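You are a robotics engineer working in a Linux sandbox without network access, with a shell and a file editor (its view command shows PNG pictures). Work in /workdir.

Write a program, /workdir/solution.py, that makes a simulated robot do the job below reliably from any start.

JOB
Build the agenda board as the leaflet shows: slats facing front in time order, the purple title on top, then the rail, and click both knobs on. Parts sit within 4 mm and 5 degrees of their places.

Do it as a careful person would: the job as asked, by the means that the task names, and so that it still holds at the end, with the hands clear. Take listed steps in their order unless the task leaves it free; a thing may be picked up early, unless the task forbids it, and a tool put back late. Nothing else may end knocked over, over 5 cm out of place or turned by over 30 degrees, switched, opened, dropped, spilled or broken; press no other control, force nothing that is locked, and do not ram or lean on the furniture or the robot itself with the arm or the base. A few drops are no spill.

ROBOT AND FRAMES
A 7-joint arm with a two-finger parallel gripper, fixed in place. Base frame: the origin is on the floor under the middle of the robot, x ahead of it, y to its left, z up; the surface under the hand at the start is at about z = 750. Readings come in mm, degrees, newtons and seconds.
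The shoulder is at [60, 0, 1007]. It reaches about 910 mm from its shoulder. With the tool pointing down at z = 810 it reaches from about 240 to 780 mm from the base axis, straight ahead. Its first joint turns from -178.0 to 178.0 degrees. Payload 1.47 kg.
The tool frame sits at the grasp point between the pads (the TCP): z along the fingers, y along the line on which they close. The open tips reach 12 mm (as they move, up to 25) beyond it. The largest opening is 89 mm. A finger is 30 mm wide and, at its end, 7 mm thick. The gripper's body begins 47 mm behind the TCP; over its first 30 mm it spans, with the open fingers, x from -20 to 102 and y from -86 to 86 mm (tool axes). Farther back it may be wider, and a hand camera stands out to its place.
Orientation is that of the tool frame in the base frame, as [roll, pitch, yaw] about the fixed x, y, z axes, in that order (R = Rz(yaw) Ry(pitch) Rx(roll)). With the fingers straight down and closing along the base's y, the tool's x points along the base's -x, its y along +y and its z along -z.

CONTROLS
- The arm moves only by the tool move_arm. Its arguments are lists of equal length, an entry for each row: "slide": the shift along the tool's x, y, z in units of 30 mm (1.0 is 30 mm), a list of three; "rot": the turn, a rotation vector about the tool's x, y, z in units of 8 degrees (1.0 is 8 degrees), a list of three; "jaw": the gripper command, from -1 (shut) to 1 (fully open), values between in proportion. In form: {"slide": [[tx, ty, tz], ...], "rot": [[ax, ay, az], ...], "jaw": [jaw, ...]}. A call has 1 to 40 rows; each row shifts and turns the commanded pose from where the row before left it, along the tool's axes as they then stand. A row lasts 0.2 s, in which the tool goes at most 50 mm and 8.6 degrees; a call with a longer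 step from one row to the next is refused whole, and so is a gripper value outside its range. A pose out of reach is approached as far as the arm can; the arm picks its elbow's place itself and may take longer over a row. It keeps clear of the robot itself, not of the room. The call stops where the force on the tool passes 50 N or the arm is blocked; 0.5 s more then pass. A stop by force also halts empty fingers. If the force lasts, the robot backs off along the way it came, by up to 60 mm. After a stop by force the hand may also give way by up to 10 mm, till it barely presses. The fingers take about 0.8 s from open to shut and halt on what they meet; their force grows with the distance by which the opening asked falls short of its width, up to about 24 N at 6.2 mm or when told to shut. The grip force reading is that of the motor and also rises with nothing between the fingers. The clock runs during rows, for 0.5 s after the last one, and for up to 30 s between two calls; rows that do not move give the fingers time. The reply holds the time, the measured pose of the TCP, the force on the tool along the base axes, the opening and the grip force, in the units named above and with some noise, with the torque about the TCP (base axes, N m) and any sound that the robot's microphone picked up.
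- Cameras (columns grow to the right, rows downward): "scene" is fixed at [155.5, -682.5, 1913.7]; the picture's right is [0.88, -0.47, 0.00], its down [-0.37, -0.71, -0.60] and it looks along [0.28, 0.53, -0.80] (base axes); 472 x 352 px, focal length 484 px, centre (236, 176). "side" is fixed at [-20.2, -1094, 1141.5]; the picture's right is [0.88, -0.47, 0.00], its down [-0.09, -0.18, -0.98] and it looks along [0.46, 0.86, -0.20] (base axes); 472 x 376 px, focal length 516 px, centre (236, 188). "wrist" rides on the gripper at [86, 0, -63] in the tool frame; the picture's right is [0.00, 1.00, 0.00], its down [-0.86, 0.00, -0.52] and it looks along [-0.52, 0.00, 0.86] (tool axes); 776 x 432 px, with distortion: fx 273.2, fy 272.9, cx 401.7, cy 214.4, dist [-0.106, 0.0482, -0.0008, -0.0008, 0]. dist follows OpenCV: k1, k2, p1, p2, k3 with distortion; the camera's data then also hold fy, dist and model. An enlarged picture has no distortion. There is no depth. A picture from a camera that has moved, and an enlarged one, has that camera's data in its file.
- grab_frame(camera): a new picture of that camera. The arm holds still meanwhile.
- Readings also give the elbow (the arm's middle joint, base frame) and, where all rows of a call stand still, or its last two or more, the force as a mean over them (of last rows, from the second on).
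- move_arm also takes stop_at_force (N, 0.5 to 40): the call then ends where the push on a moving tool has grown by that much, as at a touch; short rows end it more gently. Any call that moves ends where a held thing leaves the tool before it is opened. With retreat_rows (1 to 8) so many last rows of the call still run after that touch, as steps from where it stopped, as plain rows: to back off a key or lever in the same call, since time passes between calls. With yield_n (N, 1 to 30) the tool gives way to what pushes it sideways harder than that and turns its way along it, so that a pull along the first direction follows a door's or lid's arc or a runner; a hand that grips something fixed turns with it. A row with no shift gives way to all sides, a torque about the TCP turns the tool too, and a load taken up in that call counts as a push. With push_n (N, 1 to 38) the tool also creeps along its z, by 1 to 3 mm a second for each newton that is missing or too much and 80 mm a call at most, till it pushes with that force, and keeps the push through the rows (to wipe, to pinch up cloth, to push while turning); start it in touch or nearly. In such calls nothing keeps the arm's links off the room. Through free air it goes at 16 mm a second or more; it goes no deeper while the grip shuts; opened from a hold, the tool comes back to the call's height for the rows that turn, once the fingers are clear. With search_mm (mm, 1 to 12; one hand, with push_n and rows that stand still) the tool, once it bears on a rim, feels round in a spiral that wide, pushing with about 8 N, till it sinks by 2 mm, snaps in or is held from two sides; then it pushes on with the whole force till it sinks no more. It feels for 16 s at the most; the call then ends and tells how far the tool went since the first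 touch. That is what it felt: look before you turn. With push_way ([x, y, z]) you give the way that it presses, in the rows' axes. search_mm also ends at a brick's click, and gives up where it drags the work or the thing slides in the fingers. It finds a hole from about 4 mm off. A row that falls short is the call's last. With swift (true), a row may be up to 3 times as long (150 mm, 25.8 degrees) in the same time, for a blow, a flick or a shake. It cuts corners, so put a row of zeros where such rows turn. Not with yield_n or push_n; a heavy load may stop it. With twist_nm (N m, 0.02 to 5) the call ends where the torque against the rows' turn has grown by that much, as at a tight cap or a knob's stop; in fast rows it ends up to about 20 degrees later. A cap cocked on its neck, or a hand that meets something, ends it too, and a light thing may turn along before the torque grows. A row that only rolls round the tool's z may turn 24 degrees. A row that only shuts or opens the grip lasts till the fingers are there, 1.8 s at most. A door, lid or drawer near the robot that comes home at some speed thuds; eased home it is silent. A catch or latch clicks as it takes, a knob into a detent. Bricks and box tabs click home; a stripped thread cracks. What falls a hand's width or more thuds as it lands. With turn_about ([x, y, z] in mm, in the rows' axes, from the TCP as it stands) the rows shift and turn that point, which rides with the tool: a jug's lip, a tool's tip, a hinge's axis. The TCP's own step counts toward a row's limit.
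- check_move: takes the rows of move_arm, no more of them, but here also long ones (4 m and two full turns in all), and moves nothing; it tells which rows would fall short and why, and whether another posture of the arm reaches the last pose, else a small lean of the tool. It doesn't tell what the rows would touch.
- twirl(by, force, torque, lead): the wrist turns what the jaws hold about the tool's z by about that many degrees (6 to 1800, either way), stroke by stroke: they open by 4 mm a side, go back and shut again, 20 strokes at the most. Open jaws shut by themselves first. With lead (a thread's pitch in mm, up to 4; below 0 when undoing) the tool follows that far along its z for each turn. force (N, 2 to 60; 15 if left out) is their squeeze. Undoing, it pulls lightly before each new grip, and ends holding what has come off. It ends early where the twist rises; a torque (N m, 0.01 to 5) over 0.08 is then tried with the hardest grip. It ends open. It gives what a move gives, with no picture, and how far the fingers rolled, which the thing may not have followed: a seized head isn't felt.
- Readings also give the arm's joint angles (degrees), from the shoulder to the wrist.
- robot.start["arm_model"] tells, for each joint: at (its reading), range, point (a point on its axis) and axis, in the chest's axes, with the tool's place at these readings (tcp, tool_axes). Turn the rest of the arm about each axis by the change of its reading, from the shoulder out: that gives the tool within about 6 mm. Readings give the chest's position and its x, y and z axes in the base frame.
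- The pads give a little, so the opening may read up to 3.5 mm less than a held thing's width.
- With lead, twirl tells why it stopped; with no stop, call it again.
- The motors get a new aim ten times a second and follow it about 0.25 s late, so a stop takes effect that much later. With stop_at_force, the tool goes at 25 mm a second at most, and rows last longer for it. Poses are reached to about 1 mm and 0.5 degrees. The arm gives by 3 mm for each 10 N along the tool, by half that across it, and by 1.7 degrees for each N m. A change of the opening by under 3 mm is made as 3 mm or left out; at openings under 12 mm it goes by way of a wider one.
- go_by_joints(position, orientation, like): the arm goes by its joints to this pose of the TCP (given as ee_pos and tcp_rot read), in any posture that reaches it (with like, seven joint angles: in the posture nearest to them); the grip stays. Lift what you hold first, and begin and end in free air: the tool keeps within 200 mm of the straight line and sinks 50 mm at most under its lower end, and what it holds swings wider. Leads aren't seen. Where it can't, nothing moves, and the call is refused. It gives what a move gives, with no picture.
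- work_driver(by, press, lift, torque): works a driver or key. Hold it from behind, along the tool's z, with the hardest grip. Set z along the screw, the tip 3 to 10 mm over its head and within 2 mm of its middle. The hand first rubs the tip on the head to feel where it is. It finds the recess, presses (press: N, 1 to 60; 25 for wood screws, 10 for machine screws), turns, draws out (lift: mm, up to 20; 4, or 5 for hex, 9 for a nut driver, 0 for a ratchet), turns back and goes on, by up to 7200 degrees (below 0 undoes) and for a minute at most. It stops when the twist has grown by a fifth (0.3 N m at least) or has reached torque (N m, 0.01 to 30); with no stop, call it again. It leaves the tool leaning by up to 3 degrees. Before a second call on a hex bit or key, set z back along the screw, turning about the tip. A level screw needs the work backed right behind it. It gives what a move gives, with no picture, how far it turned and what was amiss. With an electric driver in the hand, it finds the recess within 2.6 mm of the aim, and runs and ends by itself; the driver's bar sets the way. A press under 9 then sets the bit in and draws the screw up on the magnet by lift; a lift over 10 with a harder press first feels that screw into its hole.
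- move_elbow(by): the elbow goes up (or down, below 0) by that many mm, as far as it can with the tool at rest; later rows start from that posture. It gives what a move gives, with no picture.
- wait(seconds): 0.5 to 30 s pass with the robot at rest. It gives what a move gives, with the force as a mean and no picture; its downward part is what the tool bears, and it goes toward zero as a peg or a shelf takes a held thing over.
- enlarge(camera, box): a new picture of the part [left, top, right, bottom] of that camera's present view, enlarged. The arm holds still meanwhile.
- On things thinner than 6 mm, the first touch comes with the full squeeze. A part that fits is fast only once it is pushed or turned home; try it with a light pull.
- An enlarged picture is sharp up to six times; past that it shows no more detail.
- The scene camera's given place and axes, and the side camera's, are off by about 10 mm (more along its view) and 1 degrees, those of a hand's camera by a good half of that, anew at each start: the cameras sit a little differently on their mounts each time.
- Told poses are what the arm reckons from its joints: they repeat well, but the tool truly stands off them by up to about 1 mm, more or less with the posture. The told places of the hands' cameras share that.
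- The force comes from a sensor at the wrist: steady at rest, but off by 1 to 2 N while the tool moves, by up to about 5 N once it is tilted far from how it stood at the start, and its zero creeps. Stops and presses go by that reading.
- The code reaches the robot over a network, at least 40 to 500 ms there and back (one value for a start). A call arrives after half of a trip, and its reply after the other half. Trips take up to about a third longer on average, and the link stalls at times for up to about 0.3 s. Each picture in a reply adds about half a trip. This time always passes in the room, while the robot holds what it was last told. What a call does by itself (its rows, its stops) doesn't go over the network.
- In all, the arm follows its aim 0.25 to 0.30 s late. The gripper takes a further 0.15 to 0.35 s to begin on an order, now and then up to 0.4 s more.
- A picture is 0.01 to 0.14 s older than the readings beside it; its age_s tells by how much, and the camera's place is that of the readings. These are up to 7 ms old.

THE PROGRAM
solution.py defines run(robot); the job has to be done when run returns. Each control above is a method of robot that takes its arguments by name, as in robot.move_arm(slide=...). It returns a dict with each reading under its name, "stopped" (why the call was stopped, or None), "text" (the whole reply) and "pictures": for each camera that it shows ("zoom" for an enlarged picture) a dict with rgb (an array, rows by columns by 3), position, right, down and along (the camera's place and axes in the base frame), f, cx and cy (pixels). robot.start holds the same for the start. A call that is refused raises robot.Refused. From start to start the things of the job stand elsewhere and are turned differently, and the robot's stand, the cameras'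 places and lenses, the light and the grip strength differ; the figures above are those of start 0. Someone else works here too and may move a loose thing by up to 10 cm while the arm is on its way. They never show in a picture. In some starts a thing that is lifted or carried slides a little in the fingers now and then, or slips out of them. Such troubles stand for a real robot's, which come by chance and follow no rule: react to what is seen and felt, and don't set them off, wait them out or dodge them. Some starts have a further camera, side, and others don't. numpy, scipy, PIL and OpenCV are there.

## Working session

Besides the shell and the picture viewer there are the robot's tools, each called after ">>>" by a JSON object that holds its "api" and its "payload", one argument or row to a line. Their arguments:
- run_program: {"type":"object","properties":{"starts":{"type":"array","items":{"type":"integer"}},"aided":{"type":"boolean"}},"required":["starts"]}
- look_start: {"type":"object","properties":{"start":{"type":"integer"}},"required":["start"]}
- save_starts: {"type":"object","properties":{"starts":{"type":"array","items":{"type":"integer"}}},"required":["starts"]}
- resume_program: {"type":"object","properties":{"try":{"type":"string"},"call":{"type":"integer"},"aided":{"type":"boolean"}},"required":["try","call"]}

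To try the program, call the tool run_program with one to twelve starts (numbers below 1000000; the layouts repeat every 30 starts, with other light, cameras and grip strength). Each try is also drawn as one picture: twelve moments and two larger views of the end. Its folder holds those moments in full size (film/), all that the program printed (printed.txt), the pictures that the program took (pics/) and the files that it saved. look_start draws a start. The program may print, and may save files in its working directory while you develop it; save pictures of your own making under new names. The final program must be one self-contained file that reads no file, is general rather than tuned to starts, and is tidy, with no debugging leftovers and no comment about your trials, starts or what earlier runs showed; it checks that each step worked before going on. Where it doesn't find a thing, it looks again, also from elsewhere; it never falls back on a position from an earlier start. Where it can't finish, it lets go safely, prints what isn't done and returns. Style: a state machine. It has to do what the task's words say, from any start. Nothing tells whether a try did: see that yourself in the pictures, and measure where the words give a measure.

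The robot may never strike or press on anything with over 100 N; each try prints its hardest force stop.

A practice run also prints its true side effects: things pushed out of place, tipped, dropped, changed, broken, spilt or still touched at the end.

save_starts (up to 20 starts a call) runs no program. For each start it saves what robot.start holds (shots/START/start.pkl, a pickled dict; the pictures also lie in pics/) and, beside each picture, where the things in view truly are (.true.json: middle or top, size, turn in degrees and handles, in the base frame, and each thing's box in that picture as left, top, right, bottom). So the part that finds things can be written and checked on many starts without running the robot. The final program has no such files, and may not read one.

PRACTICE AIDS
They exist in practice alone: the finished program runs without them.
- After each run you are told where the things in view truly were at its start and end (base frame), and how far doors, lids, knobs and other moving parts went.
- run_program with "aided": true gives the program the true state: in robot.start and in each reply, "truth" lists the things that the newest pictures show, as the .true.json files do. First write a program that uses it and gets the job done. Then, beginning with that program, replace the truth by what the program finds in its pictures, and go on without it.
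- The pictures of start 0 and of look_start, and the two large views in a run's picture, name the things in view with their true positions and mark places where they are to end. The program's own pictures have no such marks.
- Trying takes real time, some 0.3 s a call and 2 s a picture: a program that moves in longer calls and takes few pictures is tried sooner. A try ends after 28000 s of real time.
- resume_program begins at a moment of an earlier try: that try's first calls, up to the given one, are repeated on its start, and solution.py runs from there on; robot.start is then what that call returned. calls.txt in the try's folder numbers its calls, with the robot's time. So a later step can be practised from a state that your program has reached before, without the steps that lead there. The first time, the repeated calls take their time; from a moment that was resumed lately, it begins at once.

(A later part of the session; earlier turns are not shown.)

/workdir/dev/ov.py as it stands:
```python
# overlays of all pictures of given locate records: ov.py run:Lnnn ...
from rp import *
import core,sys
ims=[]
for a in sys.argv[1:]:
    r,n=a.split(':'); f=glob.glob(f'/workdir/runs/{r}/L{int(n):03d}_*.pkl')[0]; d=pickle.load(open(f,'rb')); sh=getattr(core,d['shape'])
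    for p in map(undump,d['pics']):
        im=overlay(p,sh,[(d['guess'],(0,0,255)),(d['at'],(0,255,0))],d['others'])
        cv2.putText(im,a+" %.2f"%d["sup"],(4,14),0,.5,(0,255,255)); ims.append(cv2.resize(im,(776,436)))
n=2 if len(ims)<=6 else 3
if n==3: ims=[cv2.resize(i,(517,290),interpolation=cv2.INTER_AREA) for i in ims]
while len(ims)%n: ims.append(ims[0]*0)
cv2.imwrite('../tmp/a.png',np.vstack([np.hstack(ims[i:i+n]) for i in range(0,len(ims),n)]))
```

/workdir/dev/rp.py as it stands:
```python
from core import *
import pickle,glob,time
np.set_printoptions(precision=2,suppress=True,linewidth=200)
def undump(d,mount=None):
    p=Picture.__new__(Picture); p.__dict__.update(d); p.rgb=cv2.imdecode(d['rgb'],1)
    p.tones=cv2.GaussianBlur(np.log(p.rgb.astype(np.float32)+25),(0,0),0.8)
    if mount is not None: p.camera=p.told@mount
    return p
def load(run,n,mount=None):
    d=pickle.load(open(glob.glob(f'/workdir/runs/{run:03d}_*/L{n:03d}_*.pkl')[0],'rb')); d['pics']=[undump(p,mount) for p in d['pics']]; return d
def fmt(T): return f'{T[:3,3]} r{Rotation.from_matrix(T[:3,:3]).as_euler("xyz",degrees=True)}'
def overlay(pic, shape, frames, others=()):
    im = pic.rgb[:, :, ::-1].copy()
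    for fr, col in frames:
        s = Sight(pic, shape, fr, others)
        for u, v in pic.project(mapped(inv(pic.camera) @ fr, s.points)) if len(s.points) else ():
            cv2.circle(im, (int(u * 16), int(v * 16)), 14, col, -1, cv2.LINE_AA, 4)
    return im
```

View /workdir/tmp/a.png

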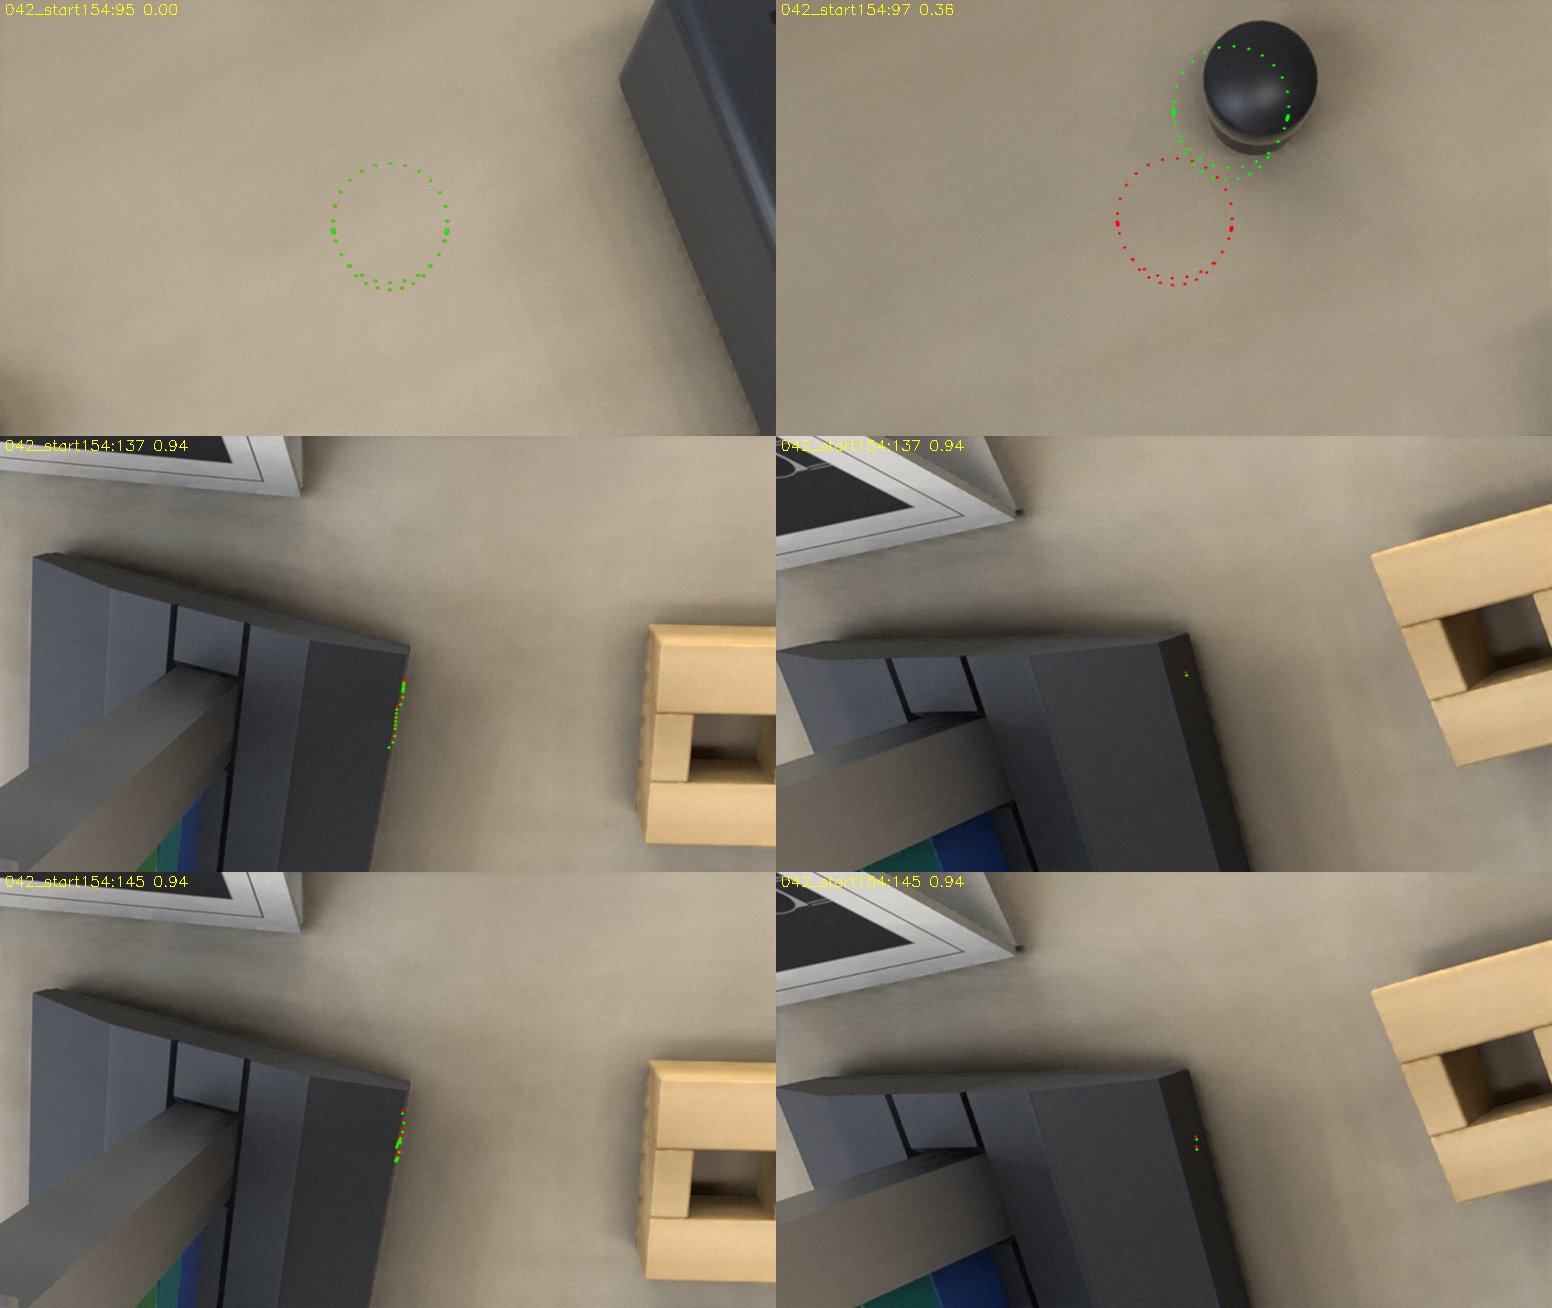

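```bash
cd /workdir; grep -n -B7 '== PLAN knob' runs/042_start154/log.txt | tail -32 | cut -c1-170; grep 'spot black' runs/042_start154/log.txt
```

```text
597-  route [array([ 657., -126., 1038.])] 0.0s
598-   #290 481.7 move14  [657.9, -125.4, 1038.6] [179.9, -29.0, -11.8] F[-0.1, -0.5, -0.2] w88.8 j[-27, 6, 16, 109, -3, 36, 2] e[139, -24, 1293]  
599-   #291 enlarge [365, 111, 495, 184] (436, 776, 3) f1574.2
600-  L098_KNOB sup 0.83 d [-1.81  3.66 -0.05] r [0. 0. 0.] at [ 761.19 -183.34  749.95] r[0. 0. 0.] 0.5s
601:== PLAN knob call 291 real 501
--
785-  L196_KNOB sup 0.52 d [ 3.55 -6.91 -0.09] r [ 0.    0.   30.49] at [453.56 142.69 775.22] r[180.    35.    90.49] 0.2s
786-  L197_KNOB sup 0.69 d [ 1.18  0.68 -0.01] r [-0.   -0.   13.48] at [452.99 143.16 775.21] r[180.    35.   103.97] 0.2s
787-  L198_KNOB sup 0.63 d [-1.22 -8.56 -0.04] r [ 0.   -0.    6.92] at [452.11 141.49 775.27] r[-180.     35.    106.92] 0.3s
788-  L199_KNOB sup 0.70 d [-0.01  0.05 -0.01] r [-0.    0.    0.98] at [451.97 141.49 775.27] r[180.   35.  107.9] 0.2s
789-  L200_KNOB sup 0.70 d [ 0.   -0.04 -0.01] r [-0.  0. -0.] at [451.98 141.46 775.25] r[180.   35.  107.9] 0.2s
790-  L201_KNOB sup 0.77 d [-0.38 -4.09  0.09] r [ 0.   -0.    4.09] at [450.85 144.45 775.41] r[180.    35.   144.09] 0.6s
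791-  L202_KNOB sup 0.67 d [-0.71  0.14  0.01] r [-0.   -0.   -8.23] at [451.02 144.78 775.42] r[180.    35.   135.86] 0.1s
792:== PLAN knob call 342 real 624
--
1944-  L1182_KNOB sup 0.79 d [ 0.02  0.11 -0.13] r [0.   0.   2.83] at [709.68 105.35 775.15] r[180.    35.    28.63] 0.1s
1945-  L1183_KNOB sup 0.66 d [0.3  7.79 0.1 ] r [  0.    0.  -24.6] at [710.23 105.91 775.41] r[180.   35.   35.4] 0.2s
1946-  L1184_KNOB sup 0.74 d [ 0.99 -1.   -0.09] r [ 0.    0.   -7.17] at [710.48 103.73 775.31] r[180.    35.    28.22] 0.1s
1947-  L1185_KNOB sup 0.68 d [10.05 15.38  0.11] r [ 0.   -0.    2.03] at [705.67 119.18 775.42] r[180.    35.   102.03] 0.2s
1948-  L1186_KNOB sup 0.71 d [0.59 2.69 0.01] r [-0.    0.   -2.07] at [705.95 121.99 775.43] r[-180.     35.     99.96] 0.1s
1949-  L1187_KNOB sup 0.59 d [5.63 1.87 0.04] r [  0.   -0.  -10.8] at [697.47 106.29 775.35] r[-180.    35.   129.2] 0.1s
1950-  L1188_KNOB sup 0.70 d [-0.65  2.78  0.04] r [ 0.   -0.   -2.04] at [695.42 108.2  775.39] r[-180.     35.    127.16] 0.1s
1951:== PLAN knob call 449 real 1002
--
2059-  L1274_KNOB sup 0.73 d [-0.    0.01 -0.  ] r [-0. -0.  0.] at [464.34 133.22 775.2 ] r[180.    35.     6.73] 0.1s
2060-  L1275_KNOB sup 0.65 d [ 4.05 -1.23 -0.07] r [  0.   -0.  -14.5] at [462.12 145.23 775.25] r[180.   35.   45.5] 0.1s
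2061-  L1276_KNOB sup 0.65 d [ 0.61  0.5  -0.06] r [ 0.    0.   -6.13] at [463.44 144.57 775.19] r[180.    35.    39.37] 0.1s
2062-  L1277_KNOB sup 0.60 d [5.17 8.5  0.06] r [-0.  -0.  11.9] at [454.83 159.19 775.37] r[180.   35.  111.9] 0.1s
2063-  L1278_KNOB sup 0.60 d [ 0.9  1.3 -0. ] r [-0.    0.   -1.88] at [455.42 160.82 775.37] r[180.    35.   110.02] 0.1s
2064-  L1279_KNOB sup 0.58 d [-0.33 -3.94  0.02] r [0.   0.   0.76] at [451.03 144.93 775.34] r[180.    35.   140.76] 0.2s
2065-  L1280_KNOB sup 0.55 d [ 0.02 -0.22 -0.06] r [ 0.   -0.   -3.52] at [451.51 145.15 775.28] r[-180.     35.    137.23] 0.1s
2066:== PLAN knob call 463 real 1040
  spot black (769,-295,0) (661,-364,0) (841,-280,0) (454,140,0) (769,161,0) 1.9s
  spot black (853,-310,0) (763,-187,0) (877,-307,0) (769,-580,0) (799,-520,0) 1.2s
  spot black (865,-313,0) (664,-367,0) (703,98,0) (853,-292,0) (775,-373,0) 1.4s
  spot black (703,95,0) (454,143,0) (661,-364,0) (712,119,0) (610,104,0) 0.4s
  spot black (661,-364,0) (703,95,0) (451,143,0) (841,-280,0) (658,-448,0) 0.0s
  spot black (853,-310,0) (454,137,0) (703,101,0) (769,170,0) (712,200,0) 0.5s
  spot black (853,-310,0) (877,-307,0) (769,-577,0) (799,-520,0) (454,137,0) 0.0s
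  spot black (703,98,0) (856,-301,0) (535,119,0) (709,122,0) (664,-367,0) 0.6s
  spot black (856,-301,0) (664,-367,0) (868,-322,0) (703,98,0) (775,-373,0) 0.0s
  spot black (700,95,0) (454,143,0) (766,161,0) (661,-364,0) (712,116,0) 0.3s
  spot black (661,-364,0) (844,-283,0) (703,95,0) (454,143,0) (661,-451,0) 0.0s
  spot black (454,137,0) (853,-310,0) (700,98,0) (712,200,0) (769,170,0) 0.4s
  spot black (853,-310,0) (877,-307,0) (799,-520,0) (454,137,0) (769,-577,0) 0.0s
  spot black (703,98,0) (856,-301,0) (535,119,0) (709,122,0) (664,-367,0) 0.6s
  spot black (856,-301,0) (664,-367,0) (868,-322,0) (703,98,0) (775,-373,0) 0.0s
```

```bash
cd /workdir/dev; for s in 151 158 159 160; do echo "--- $s"; cat ../runs/042_start$s/printed.txt; done; timeout 60 python3 sm.py 042_start160 "purple" 30 | cut -c1-400; awk '/== FIND purple/{f=1} /== FIND rail/{f=0} f' ../runs/042_start160/log.txt | cut -c1-210 | sed 's/ j\[.*\] e\[[^]]*\]//' | head -90
```

```text
--- 151
INSERT: the rail was stopped above its place
INSERT: the rail was stopped above its place
The agenda board is built.
--- 158
FIND: the orange was not found
PICK: the knob is no longer there
FIND: the knob was not found
The agenda board is built.
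--- 159
CHECK: the rail doesn't show in its place
The agenda board is built.
--- 160
INSERT: the purple stopped short of its place
INSERT: the purple stopped short of its place
INSERT: the purple stopped short of its place
CARRY: the arm was stopped on its way
The agenda board is built.
 find L009=0.75@753,-113,756 t0 pick gaug carr inse rele chec
 find pick gaug carr inse rele chec find orie find L029=0.97@572,355,756 t0 pick gaug carr inse rele chec
 find L038=0.96@672,353,755 t0 pick gaug set_ gaug find L046=0.74@420,-199,750 t0 pick gaug carr inse rele chec
 find L055=0.97@502,356,756 t0 pick gaug carr inse rele chec find L064=0.97@604,354,756 t0 pick gaug carr inse rele chec
 find L071=0.97@469,356,756 t0 pick gaug carr inse rele chec find L080=0.97@639,354,756 t0 pick gaug carr inse rele chec
 find L089=0.97@537,355,756 t0 pick gaug carr inse !the purple stopped short of its pl! gaug carr inse !the purple stopped short of its pl! gaug carr inse !the purple stopped short of its pl! set_ gaug
 find L105=1.00@421,-201,750 t0 pick gaug carr inse rele chec
 find L114=0.99@567,171,750 t0 pick gaug carr inse rele chec find L125=0.83@725,-221,750 t0 pick gaug carr !the arm was stopped on its way!
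 surv find L217=0.93@626,31,749 t0 pick gaug carr inse rele chec
 find L312=0.91@642,-304,747 t0 pick gaug carr inse rele chec fini
== FIND purple call 245 real 438
  route [array([ 387.,  327., 1037.])] 0.0s
   #246 437.9 move8  [386.8, 327.8, 1036.4] [179.8, -30.7, 44.9] F[0.4, 0.4, 0.2] w88.7  
   #247 enlarge [388, 73, 541, 231] (436, 776, 3) f720.4
  L089_SLAT sup 0.97 d [-1.35  0.82 -0.23] r [0.12 0.   0.35] at [537.31 355.1  755.77] r[  0.12   0.   -90.84] 0.5s
  contrast 0.65
  print 0.311
== PLAN purple call 247 real 441
  grasp [ 8.    0.   31.62] r[180. -20.   0.] lean 0 direct True
== PICK purple call 247 real 441
   #248 440.8 move1  [387.0, 327.3, 1036.5] [179.9, -30.7, 44.8] F[0.4, 0.5, 0.1] w17.7  
  route [array([537., 347., 821.])] 0.0s
   #249 445.3 move19  [536.5, 348.2, 821.3] [179.9, -20.1, -90.9] F[0.1, 0.5, 0.2] w17.7  
   #250 enlarge [328, 73, 458, 319] (436, 776, 3) f470.6
  L090_SLAT sup 0.90 d [-0.47  0.63  0.09] r [-0.08 -0.    0.15] at [537.93 355.56 755.86] r[  0.04  -0.   -90.69] 0.2s
  contrast 0.92
   #251 447.9 move8 4 [538.7, 347.7, 787.6] [180.0, -20.1, -90.8] F[0.4, 0.7, 0.1] w17.7  
   #252 449.1 move1  [538.7, 347.7, 787.6] [180.0, -20.1, -90.8] F[-0.2, 0.6, 0.2] w4.9  
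   #253 451.1 move7 12 [538.5, 347.6, 821.8] [180.0, -20.1, -90.8] F[-0.1, 0.5, -0.3] w4.9  
== GAUGE purple call 253 real 449
   #254 enlarge [327, 54, 457, 172] (436, 776, 3) f960.3
  L091_SLAT sup 0.68 d [ 0.31 -0.6   0.  ] r [-0.02  0.   -0.15] at [539.01 355.14 790.06] r[ -0.03  -0.   -90.58] 0.2s
  L092_SLAT sup 0.68 d [-0.   -0.5  -1.04] r [ 0.04  0.   -0.18] at [538.94 355.44 791.1 ] r[  0.03  -0.   -90.55] 0.1s
  L093_SLAT sup 0.68 d [ 0.04 -0.42  0.  ] r [-0.    0.   -0.18] at [538.99 355.28 790.55] r[  0.01   0.01 -90.57] 0.3s
== CARRY purple call 254 real 450
  route [array([ 575.,  241., 1015.]), array([ 575.,  171., 1015.])] 0.2s
   #255 454.7 move12  [575.3, 241.2, 1014.7] [180.0, -19.9, 2.5] F[-0.3, 0.3, 0.1] w4.9  
   #256 455.7 move2  [575.6, 170.8, 1015.3] [-180.0, -20.0, 2.4] F[0.0, 0.3, -0.2] w4.9  
== INSERT purple call 256 real 454
   #257 enlarge [327, 41, 457, 171] (436, 776, 3) f868.3
  L094_SLAT sup 0.97 d [-0.62  0.13  0.  ] r [-0.09  0.    0.04] at [567.01 170.38 983.19] r[-0.09 -0.01  2.6 ] 0.0s
  L095_POST sup 0.93 d [-0.72  0.11  0.65] r [-0.06  0.02  0.07] at [672.2  175.91 758.15] r[   0.06   -0.03 -177.33] 0.1s
   #258 457.2 move3 4 [578.2, 171.2, 1005.2] [179.9, -12.1, 2.4] F[0.2, 0.4, -0.2] w4.9  
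   #259 458.3 move2  [577.2, 172.1, 1003.6] [179.9, -12.1, 2.5] F[0.2, 0.4, -0.1] w4.9  
   #260 459.9 move5 3.5 [576.7, 172.2, 993.6] [179.9, -12.1, 2.5] F[0.2, 0.4, -0.4] w4.9  
   #261 460.9 move2 3.5 [580.4, 172.2, 993.0] [179.9, -12.1, 2.5] F[0.1, 0.7, -0.3] w4.9  
   #262 464.0 move12 3.5 [575.3, 171.9, 978.4] [-179.8, -19.6, 2.4] F[0.1, 0.5, 0.7] w4.9  stopped in row 12: the force on the tool changed by as much as was ask
!! TROUBLE INSERT the purple stopped short of its place
== RECOVER purple call 262 real 464
   #263 465.0 move2  [575.1, 171.5, 1014.6] [-179.8, -19.7, 2.4] F[0.4, 0.6, -0.1] w4.9  
== GAUGE purple call 263 real 465
   #264 enlarge [325, 55, 455, 172] (436, 776, 3) f969.4
  L096_SLAT sup 0.97 d [-0.1  -0.35  0.  ] r [-0.03 -0.    0.08] at [566.12 171.64 982.19] r[0.08 0.29 2.62] 0.0s
== CARRY purple call 264 real 466
  route [array([ 576.,  171., 1015.])] 0.0s
   #265 466.1 move1  [575.9, 171.4, 1015.8] [179.9, -20.2, 2.5] F[0.2, 0.5, -0.3] w4.9  
== INSERT purple call 265 real 467
   #266 enlarge [329, 43, 458, 173] (436, 776, 3) f869.2
  L097_SLAT sup 0.93 d [-0.1  -0.06  0.  ] r [-0.03  0.    0.  ] at [567.06 171.11 983.13] r[-0.21 -0.14  2.66] 0.0s
  L098_POST sup 0.91 d [-0.87  0.45  0.46] r [-0.06  0.01 -0.06] at [672.09 176.26 757.96] r[   0.06   -0.02 -177.46] 0.6s
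   #267 467.8 move3 4 [577.8, 171.7, 1004.6] [-179.9, -12.6, 2.4] F[0.2, 0.6, -0.2] w4.9  
   #268 468.9 move2  [577.1, 172.3, 1003.4] [-179.9, -12.6, 2.4] F[0.0, 0.7, -0.1] w4.9  
   #269 470.7 move6 3.5 [577.6, 172.2, 993.6] [-179.9, -12.6, 2.4] F[0.0, 0.5, -0.1] w4.9  
   #270 471.7 move2 3.5 [580.5, 172.0, 993.5] [-179.9, -12.6, 2.4] F[0.1, 0.5, -0.3] w4.9  
   #271 474.8 move12 3.5 [575.9, 172.4, 978.3] [-180.0, -20.0, 2.5] F[-0.1, 0.5, -0.2] w4.9  stopped in row 12: the force on the tool changed by as much as was a
!! TROUBLE INSERT the purple stopped short of its place
== RECOVER purple call 271 real 476
   #272 475.8 move2  [575.6, 172.1, 1015.8] [-179.9, -20.7, 2.4] F[0.0, 0.2, -0.2] w4.9  
== GAUGE purple call 272 real 477
   #273 enlarge [325, 56, 455, 173] (436, 776, 3) f969.4
  L099_SLAT sup 0.90 d [-0.36 -0.32  0.  ] r [ 0.04 -0.    0.05] at [566.7  172.21 983.18] r[ 0.05 -0.67  2.59] 0.3s
== CARRY purple call 273 real 478
  route [array([ 576.,  171., 1015.])] 0.0s
   #274 476.9 move1  [576.5, 171.6, 1015.3] [-179.9, -20.6, 2.4] F[0.1, 0.5, -0.1] w4.9  
== INSERT purple call 274 real 479
   #275 enlarge [329, 45, 459, 173] (436, 776, 3) f884.1
  L100_SLAT sup 0.87 d [ 0.26 -0.04  0.  ] r [-0.01 -0.    0.07] at [568.07 171.54 982.64] r[ 0.04 -0.59  2.48] 0.1s
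  L101_POST sup 0.95 d [-0.65  0.34  0.38] r [-0.1   0.01  0.04] at [672.34 175.99 757.89] r[   0.1    -0.01 -177.37] 0.0s
   #276 478.5 move3 4 [578.3, 171.4, 1005.1] [179.9, -12.6, 2.5] F[0.1, 0.6, -0.1] w4.9  
   #277 479.5 move2  [577.8, 172.7, 1003.6] [179.9, -12.6, 2.5] F[0.0, 0.6, -0.2] w4.9  
   #278 480.6 move2  [577.3, 171.7, 1003.3] [179.9, -12.6, 2.5] F[0.2, 0.4, 0.0] w4.9  
   #279 482.2 move5 3.5 [577.4, 171.9, 993.6] [179.9, -12.6, 2.5] F[0.1, 0.5, -0.1] w4.9  
   #280 483.2 move2 3.5 [580.2, 171.7, 993.4] [179.9, -12.6, 2.5] F[0.0, 0.7, -0.3] w4.9  
   #281 486.4 move12 3.5 [575.5, 171.9, 978.1] [-179.9, -20.4, 2.4] F[0.1, 0.4, 0.8] w4.9  stopped in row 12: the force on the tool changed by as much as was ask
!! TROUBLE INSERT the purple stopped short of its place
== RECOVER purple call 281 real 488
   #282 487.5 move2  [575.1, 171.8, 1014.7] [-179.9, -20.5, 2.4] F[0.0, 0.5, -0.1] w4.9  
== SET_DOWN purple call 282 real 489
  route [array([ 575.,  101., 1015.]), array([ 419., -209.,  832.])] 0.2s
   #283 488.9 move2  [574.6, 102.3, 1014.2] [-179.9, -20.5, 2.5] F[-0.3, 0.6, -0.1] w4.9  
   #284 492.1 move12  [419.5, -208.2, 830.2] [-179.7, -20.1, -90.1] F[0.0, 0.6, -0.2] w4.9  
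== GAUGE purple call 284 real 493
   #285 enlarge [326, 57, 455, 173] (436, 776, 3) f978.5
  L102_SLAT sup 0.66 d [-0.07 -0.48  0.  ] r [ 0.04 -0.    0.02] at [ 420.65 -199.66  797.45] r[  0.22   0.   -90.  ] 0.4s
  L103_SLAT sup 0.66 d [ 0.   -0.5   0.27] r [ 0.05 -0.    0.03] at [ 420.67 -199.74  797.18] r[  0.22   0.   -90.01] 0.2s
  L104_SLAT sup 0.71 d [-1.18 -1.13  0.  ] r [ 0.08 -0.    0.04] at [ 420.52 -199.34  798.56] r[  0.39  -0.06 -89.95] 0.2s
   #286 493.8 move3 4 [419.6, -208.8, 816.1] [-179.7, -20.1, -90.0] F[0.1, 0.5, -0.3] w4.9  
   #287 496.0 move9 5 [420.2, -208.8, 789.0] [-179.5, -20.0, -90.1] F[0.3, 0.4, 0.5] w5.2  stopped in row 8: the force on the tool changed by as much as was as
   #288 497.1 move3 9 [420.1, -208.7, 789.0] [-179.5, -20.0, -90.1] F[0.0, 0.6, 0.1] w5.2  stopped in row 3: the force on the tool changed by as much as was as
   #289 498.3 move1  [419.5, -208.2, 788.9] [-179.5, -20.0, -90.1] F[0.2, 0.7, 0.2] w18.0  
```

```bash
cd /workdir/dev; awk '/== FIND purple/{f=1} /== FIND rail/{f=0} f' ../runs/042_start160/log.txt | cut -c1-210 | sed 's/ j\[.*\] e\[[^]]*\]//' | tail -32; echo; awk '/== FIND red/{f=1} /== FIND purple/{f=0} f' ../runs/042_start160/log.txt | cut -c1-210 | sed 's/ j\[.*\] e\[[^]]*\]//' | tail -22;  awk '/== FIND knob/{f=1} f' ../runs/042_start160/log.txt | cut -c1-260 | sed 's/ j\[.*\] e\[[^]]*\]//' | head -36 | tail -18
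```

```text
== GAUGE purple call 300 real 513
   #301 enlarge [327, 55, 457, 172] (436, 776, 3) f969.4
  L107_SLAT sup 0.75 d [-0.4  -0.83  0.  ] r [ 0.13 -0.   -0.16] at [ 421.49 -199.32  784.04] r[  0.4   -0.01 -89.96] 0.6s
  L108_SLAT sup 0.75 d [ 0.   -0.95  1.44] r [ 0.06 -0.   -0.12] at [ 421.58 -199.72  782.6 ] r[  0.33  -0.01 -90.  ] 0.2s
  L109_SLAT sup 0.75 d [-0.81 -0.5   0.  ] r [ 0.12  0.   -0.14] at [ 421.55 -199.32  784.1 ] r[  0.39   0.17 -90.  ] 0.3s
== CARRY purple call 301 real 516
  route [array([ 576.,  101., 1014.]), array([ 576.,  171., 1014.])] 0.2s
   #302 521.4 move12  [576.2, 101.8, 1014.3] [179.8, -20.2, 2.2] F[0.4, 0.3, -0.4] w4.9  
   #303 522.4 move2  [576.5, 170.9, 1014.9] [179.7, -20.1, 2.2] F[0.2, 0.5, -0.2] w4.9  
== INSERT purple call 303 real 520
   #304 enlarge [326, 43, 455, 173] (436, 776, 3) f869.2
  L110_SLAT sup 0.94 d [-0.31 -0.32  0.  ] r [-0.09 -0.    0.17] at [567.27 170.87 983.26] r[-0.2  -0.28  2.19] 0.1s
  L111_POST sup 0.93 d [-0.97  0.53  0.58] r [-0.09  0.02  0.06] at [671.96 176.24 758.08] r[   0.08   -0.03 -177.35] 0.2s
   #305 523.9 move3 4 [578.2, 172.2, 1003.7] [180.0, -12.2, 2.2] F[0.1, 0.7, -0.4] w4.9  
   #306 525.0 move2  [576.4, 172.3, 1002.2] [180.0, -12.2, 2.2] F[0.3, 0.4, -0.3] w4.9  
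   #307 526.0 move2  [576.5, 172.3, 1002.2] [180.0, -12.2, 2.2] F[0.3, 0.4, -0.3] w4.9  
   #308 527.6 move5 3.5 [577.6, 172.2, 992.9] [180.0, -12.2, 2.2] F[0.1, 0.7, -0.6] w4.9  
   #309 528.7 move2 3.5 [581.0, 172.5, 992.7] [180.0, -12.2, 2.2] F[0.1, 0.5, -0.7] w4.9  
   #310 531.7 move12 3.5 [575.5, 171.7, 973.3] [-179.9, -20.2, 2.5] F[0.2, 0.6, -0.3] w4.9  
   #311 533.0 move3 5 [576.1, 172.0, 961.1] [-179.9, -20.0, 2.5] F[-0.1, 0.5, 2.5] w4.9  
== RELEASE purple call 311 real 531
   #312 534.2 move1  [575.8, 171.8, 959.9] [-179.9, -20.0, 2.5] F[0.1, 0.4, 0.2] w18.0  
   #313 535.4 move3  [574.8, 172.0, 1012.2] [-179.9, -20.0, 2.5] F[0.2, 0.5, -0.2] w18.0  
== CHECK purple call 313 real 532
   #314 537.1 move1  [575.0, 172.0, 1012.2] [-179.9, -20.0, 2.5] F[0.1, 0.6, -0.2] w88.4  
  route [array([ 513.,   45., 1046.])] 0.1s
   #315 538.5 move4  [512.2, 46.7, 1045.6] [-179.9, -20.5, 5.6] F[0.0, 0.5, -0.6] w88.4  
   #316 enlarge [166, 0, 295, 308] (436, 776, 3) f364.7
   #317 enlarge [251, 37, 380, 267] (436, 776, 3) f493.1
  L112_PLINTH sup 1.00 d [-0.05 -0.01 -0.72] r [-0.   -0.    0.01] at [567.07 171.2  749.28] r[ 0.   -0.    2.61] 0.4s
  L113_SLAT sup 1.00 d [-0.37  0.69 -0.08] r [-0.02  0.    0.02] at [566.72 171.88 929.92] r[-0.02  0.    2.62] 0.1s
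  contrast 0.54

   #233 419.1 move2  [575.3, 172.3, 1015.8] [-179.9, -20.0, 2.3] F[0.3, 0.4, -0.4] w4.9  
== INSERT red call 233 real 424
   #234 enlarge [331, 41, 460, 171] (436, 776, 3) f868.3
  L085_SLAT sup 0.90 d [0.15 0.5  0.  ] r [-0.11  0.    0.11] at [567.12 171.62 982.14] r[-0.06  0.17  2.44] 0.1s
  L086_POST sup 0.87 d [-0.78  0.21  0.43] r [ 0.    0.02 -0.03] at [672.15 176.24 757.94] r[  -0.     -0.02 -177.43] 0.4s
   #235 421.0 move3 4 [577.1, 171.8, 1005.8] [-179.8, -12.2, 2.4] F[0.1, 0.1, -0.1] w4.9  
   #236 422.6 move5 3.5 [577.6, 172.1, 995.1] [-179.8, -12.2, 2.4] F[0.5, 0.2, -0.1] w4.9  
   #237 423.6 move2 3.5 [580.3, 172.0, 995.0] [-179.8, -12.2, 2.4] F[0.0, 0.3, -0.3] w4.9  
   #238 426.7 move12 3.5 [575.5, 172.0, 975.5] [-179.7, -20.1, 2.3] F[0.3, 0.4, 0.0] w4.9  
   #239 428.9 move8 5 [575.1, 171.7, 938.6] [-179.7, -20.2, 2.3] F[0.4, 0.3, 0.3] w4.9  
== RELEASE red call 239 real 433
   #240 430.1 move1  [575.1, 171.7, 938.6] [-179.7, -20.2, 2.3] F[0.3, 0.3, 0.2] w20.0  
   #241 431.6 move4  [574.6, 172.0, 1014.8] [-179.7, -20.2, 2.3] F[0.0, 0.2, 0.3] w20.0  
== CHECK red call 241 real 435
   #242 433.4 move1  [574.7, 172.2, 1014.9] [-179.7, -20.2, 2.3] F[0.1, 0.5, 0.0] w88.7  
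  route [array([ 513.,   45., 1046.])] 0.0s
   #243 435.0 move4  [513.5, 46.0, 1046.6] [-179.9, -20.0, 5.8] F[0.1, 0.5, 0.1] w88.7  
   #244 enlarge [185, 0, 315, 292] (436, 776, 3) f385.1
   #245 enlarge [250, 34, 380, 266] (436, 776, 3) f488.4
  L087_PLINTH sup 1.00 d [-0.28  0.33 -0.57] r [-0.  0.  0.] at [566.83 171.53 749.44] r[-0.   0.   2.6] 0.1s
  L088_SLAT sup 1.00 d [ 0.    0.5  -0.06] r [-0.01  0.   -0.1 ] at [567.1  171.71 905.94] r[-0.01 -0.    2.49] 0.0s
  contrast 0.5
== GAUGE knob call 354 real 585
   #355 enlarge [329, 257, 458, 352] (436, 776, 3) f1197.3
  L127_KNOB sup 0.69 d [-0.03 -0.71  0.  ] r [-0.04 -0.    0.01] at [ 724.36 -220.18  795.37] r[  0.19  -0.02 -15.48] 0.1s
  L128_KNOB sup 0.65 d [-0.   -0.78 -0.48] r [-0.05  0.    0.01] at [ 724.41 -220.12  795.85] r[  0.18  -0.02 -15.48] 0.2s
  L129_KNOB sup 0.65 d [-0.57 -0.77 -0.  ] r [-0.06 -0.    0.01] at [ 724.56 -220.21  795.97] r[  0.21  -0.35 -15.45] 0.1s
== CARRY knob call 355 real 586
  route [array([ 650.,  104., 1014.]), array([ 650.,  174., 1014.])] 0.0s
   #356 589.4 move10  [664.0, 44.3, 978.7] [-180.0, -20.9, -1.1] F[-0.1, 0.6, -0.2] w0.0 thud stopped in row 9: the held thing left the tool; the commanded pose is 
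!! TROUBLE CARRY the arm was stopped on its way
== RECOVER knob call 356 real 588
   #357 591.1 move1  [664.2, 43.8, 978.9] [-179.9, -20.9, -1.1] F[0.2, 0.6, -0.2] w42.0  
   #358 592.1 move2  [663.6, 44.1, 1010.5] [-179.9, -20.8, -1.1] F[0.3, 0.2, -0.1] w42.0  
== SURVEY knob call 358 real 589
   #359 593.5 move1  [663.6, 44.2, 1010.8] [-179.9, -20.8, -1.1] F[0.4, 0.2, -0.1] w88.7  
  route [array([ 522., -305., 1163.])] 0.0s
   #360 596.4 move11  [519.4, -304.3, 1161.7] [-179.6, -28.6, -33.4] F[0.2, 0.4, -0.3] w88.7  
   #361 597.6 move3  [519.4, -304.0, 1161.5] [-179.7, -28.6, -33.4] F[0.2, 0.6, -0.3] w88.7  
   #362 598.5 move1  [521.9, -304.3, 1163.9] [-179.7, -28.6, -33.9] F[0.4, 0.4, -0.1] w88.7  
```

```bash
cd /workdir/dev; awk '/== FIND orange/{f=1} /== PLAN orange/{f=0} f' ../runs/042_start158/log.txt | cut -c1-190 | sed 's/ j\[.*\] e\[[^]]*\]//' | grep -v '#' | head -30; echo; awk '/== RELEASE rail/{f=1} /== FIND knob/{f=0} f' ../runs/042_start159/log.txt | cut -c1-190 | sed 's/ j\[.*\] e\[[^]]*\]//' | grep -v '#' | head -30
```

```text
== FIND orange call 205 real 406
  route [array([ 569.,  362., 1037.])] 0.0s
  L067_SLAT sup 0.29 d [-34.09  14.69   0.02] r [-0.01  0.   -2.07] at [576.87 523.78 756.02] r[-0.01  0.   -4.45] 0.5s
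  route [array([ 492.,  364., 1037.])] 0.0s
  L068_SLAT sup 0.40 d [15.14 14.9  -0.01] r [-0.   -0.    2.48] at [545.14 525.31 755.99] r[-0.  -0.   0.1] 0.6s
  route [array([ 531.,  199., 1040.])] 0.0s
  L069_SLAT sup 0.48 d [-42.26  15.16  -0.  ] r [ 0.01  0.   -2.62] at [540.64 354.61 756.  ] r[ 0.01  0.   -5.01] 1.3s
  contrast 0.08
!! TROUBLE FIND the orange was not found
== RECOVER orange call 211 real 415
== SURVEY orange call 211 real 415
  route [array([ 522., -304., 1163.])] 0.0s
  route [array([ 357.,   26., 1162.])] 0.0s
  route [array([ 523.,  371., 1164.])] 0.0s
  spot metal (505,-144,74) (480,-242,76) (531,-48,76) (602,207,18) (473,165,16) 4.3s
  spot black (631,-166,0) (688,-232,0) (415,56,0) (799,-463,0) (655,131,0) 0.7s
  spot orange (436,449,89) (435,368,89) (442,531,86) (530,523,178) (689,-107,106) 4.3s
  spot red (601,442,89) (600,361,89) (607,525,86) (603,-328,169) (523,-312,169) 2.2s
  spot purple (503,453,89) (501,373,89) (509,535,86) (503,615,92) (499,292,89) 1.6s
== FIND orange call 217 real 436
  route [array([ 306.,  370., 1035.])] 0.0s
   ?? text out of reach, approached as far as the arm can: row 1
  L070_SLAT sup 0.98 d [-9.98 -1.36 -0.48] r [ 0.05 -0.03 -0.93] at [435.25 458.86 755.52] r[  0.05  -0.03 -92.12] 0.5s
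  contrast 0.7
  print 0.136

== RELEASE rail call 259 real 484
  L086_RAIL sup 1.00 d [ 0.26 -0.23 -0.32] r [ 0.03 -0.4   0.03] at [424.52  34.94 954.59] r[ 0.03  0.62 19.24] 0.2s
== CHECK rail call 263 real 490
  route [array([ 338.,   91., 1048.])] 0.0s
  L087_PLINTH sup 0.81 d [-0.06  1.71  0.49] r [-0.01  0.    0.04] at [424.    33.46 750.49] r[  -0.01    0.   -160.89] 0.2s
  L088_RAIL sup 0.62 d [ 5.55 -2.18  0.19] r [-0.   -0.02 -0.44] at [417.43  35.3  955.69] r[   0.     -0.02 -161.37] 0.5s
!! TROUBLE CHECK the rail doesn't show in its place
== RECOVER rail call 267 real 495
== FIND rail call 267 real 495
  route [array([ 323.,  120., 1052.])] 0.0s
  L089_PLINTH sup 0.87 d [-0.12  0.21 -0.12] r [-0.    0.01 -0.06] at [423.57  34.89 749.88] r[  -0.      0.01 -160.99] 0.3s
  L090_POST sup 0.38 d [-0.67 -0.95  0.  ] r [ 0.01  0.   -0.14] at [322.87  -0.7  757.5 ] r[ 0.01  0.   18.94] 0.3s
  L091_POST sup 0.91 d [ 0.94 -0.83  0.  ] r [-0.01  0.    0.16] at [522.41  70.2  757.5 ] r[  -0.01    0.   -160.76] 0.3s
  route [array([ 338.,   91., 1048.])] 0.1s
  L092_PLINTH sup 0.86 d [0.13 1.73 0.86] r [-0.01 -0.    0.17] at [423.82  33.38 750.86] r[  -0.01   -0.   -160.75] 0.3s
  route [array([ 372.,  -33., 1062.])] 0.0s
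  L093_PLINTH sup 0.98 d [-0.39 -0.24  0.18] r [ 0.   -0.   -0.06] at [423.67  35.4  750.18] r[   0.     -0.   -160.99] 0.3s
  L094_RAIL sup 0.83 d [-1.17  0.08 -2.64] r [ 0.54 -0.44  0.07] at [422.27  34.78 952.86] r[ 0.54 -0.44 19.15] 1.7s
  L095_RAIL sup 0.84 d [-0.06  0.02 -0.03] r [0.05 0.02 0.01] at [422.2   34.78 952.83] r[ 0.58 -0.42 19.16] 1.6s
  L096_RAIL sup 0.78 d [0.29 0.04 0.01] r [-0.  0. -0.] at [422.47  34.91 952.84] r[ 0.58 -0.42 19.16] 0.1s
  L097_RAIL sup 0.85 d [-0.1  -0.08  0.16] r [-0.  0. -0.] at [422.14  34.67 952.99] r[ 0.58 -0.42 19.16] 0.1s
  L098_RAIL sup 0.83 d [-1.22  0.1  -2.68] r [ 0.57 -0.42  0.08] at [422.21  34.79 952.82] r[ 0.57 -0.42 19.16] 2.4s
  L099_RAIL sup 0.84 d [-0.02 -0.    0.01] r [ 0.02 -0.   -0.  ] at [422.19  34.78 952.83] r[ 0.59 -0.42 19.16] 1.4s
  L100_RAIL sup 0.78 d [0.3  0.04 0.01] r [-0.  0.  0.] at [422.46  34.91 952.84] r[ 0.59 -0.42 19.16] 0.2s
  L101_RAIL sup 0.85 d [-0.09 -0.08  0.16] r [-0.  0.  0.] at [422.13  34.67 952.99] r[ 0.59 -0.42 19.16] 0.2s
  L102_RAIL sup 0.40 d [ -8.18  14.19 -13.08] r [-3.16 -8.53  6.2 ] at [409.33  49.4  953.17] r[86.36 -8.34 25.55] 1.9s
  L103_RAIL sup 0.40 d [-0.08  0.01 -0.04] r [-0.03 -0.06  0.01] at [409.25  49.38 953.13] r[86.33 -8.4  25.57] 3.3s
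  L104_RAIL sup 0.54 d [ 0.24 -0.07 -0.04] r [-0.  0.  0.] at [409.49  49.43 953.09] r[86.33 -8.4  25.57] 0.1s
  L105_RAIL sup 0.24 d [-0.1  -0.03  0.04] r [-0.  0.  0.] at [409.17  49.32 953.17] r[86.33 -8.4  25.57] 0.2s
```

```bash
cd /workdir/dev; timeout 60 python3 ov.py 042_start159:87 042_start159:88 042_start159:90 042_start159:94 042_start159:86; grep -m3 'spot orange' ../runs/042_start158/log.txt
```

```text
  spot orange (610,508,178) (529,511,178) (582,338,178) (663,334,178) (501,341,178) 7.7s
  spot orange (436,449,89) (435,368,89) (442,531,86) (530,523,178) (689,-107,106) 4.3s
```

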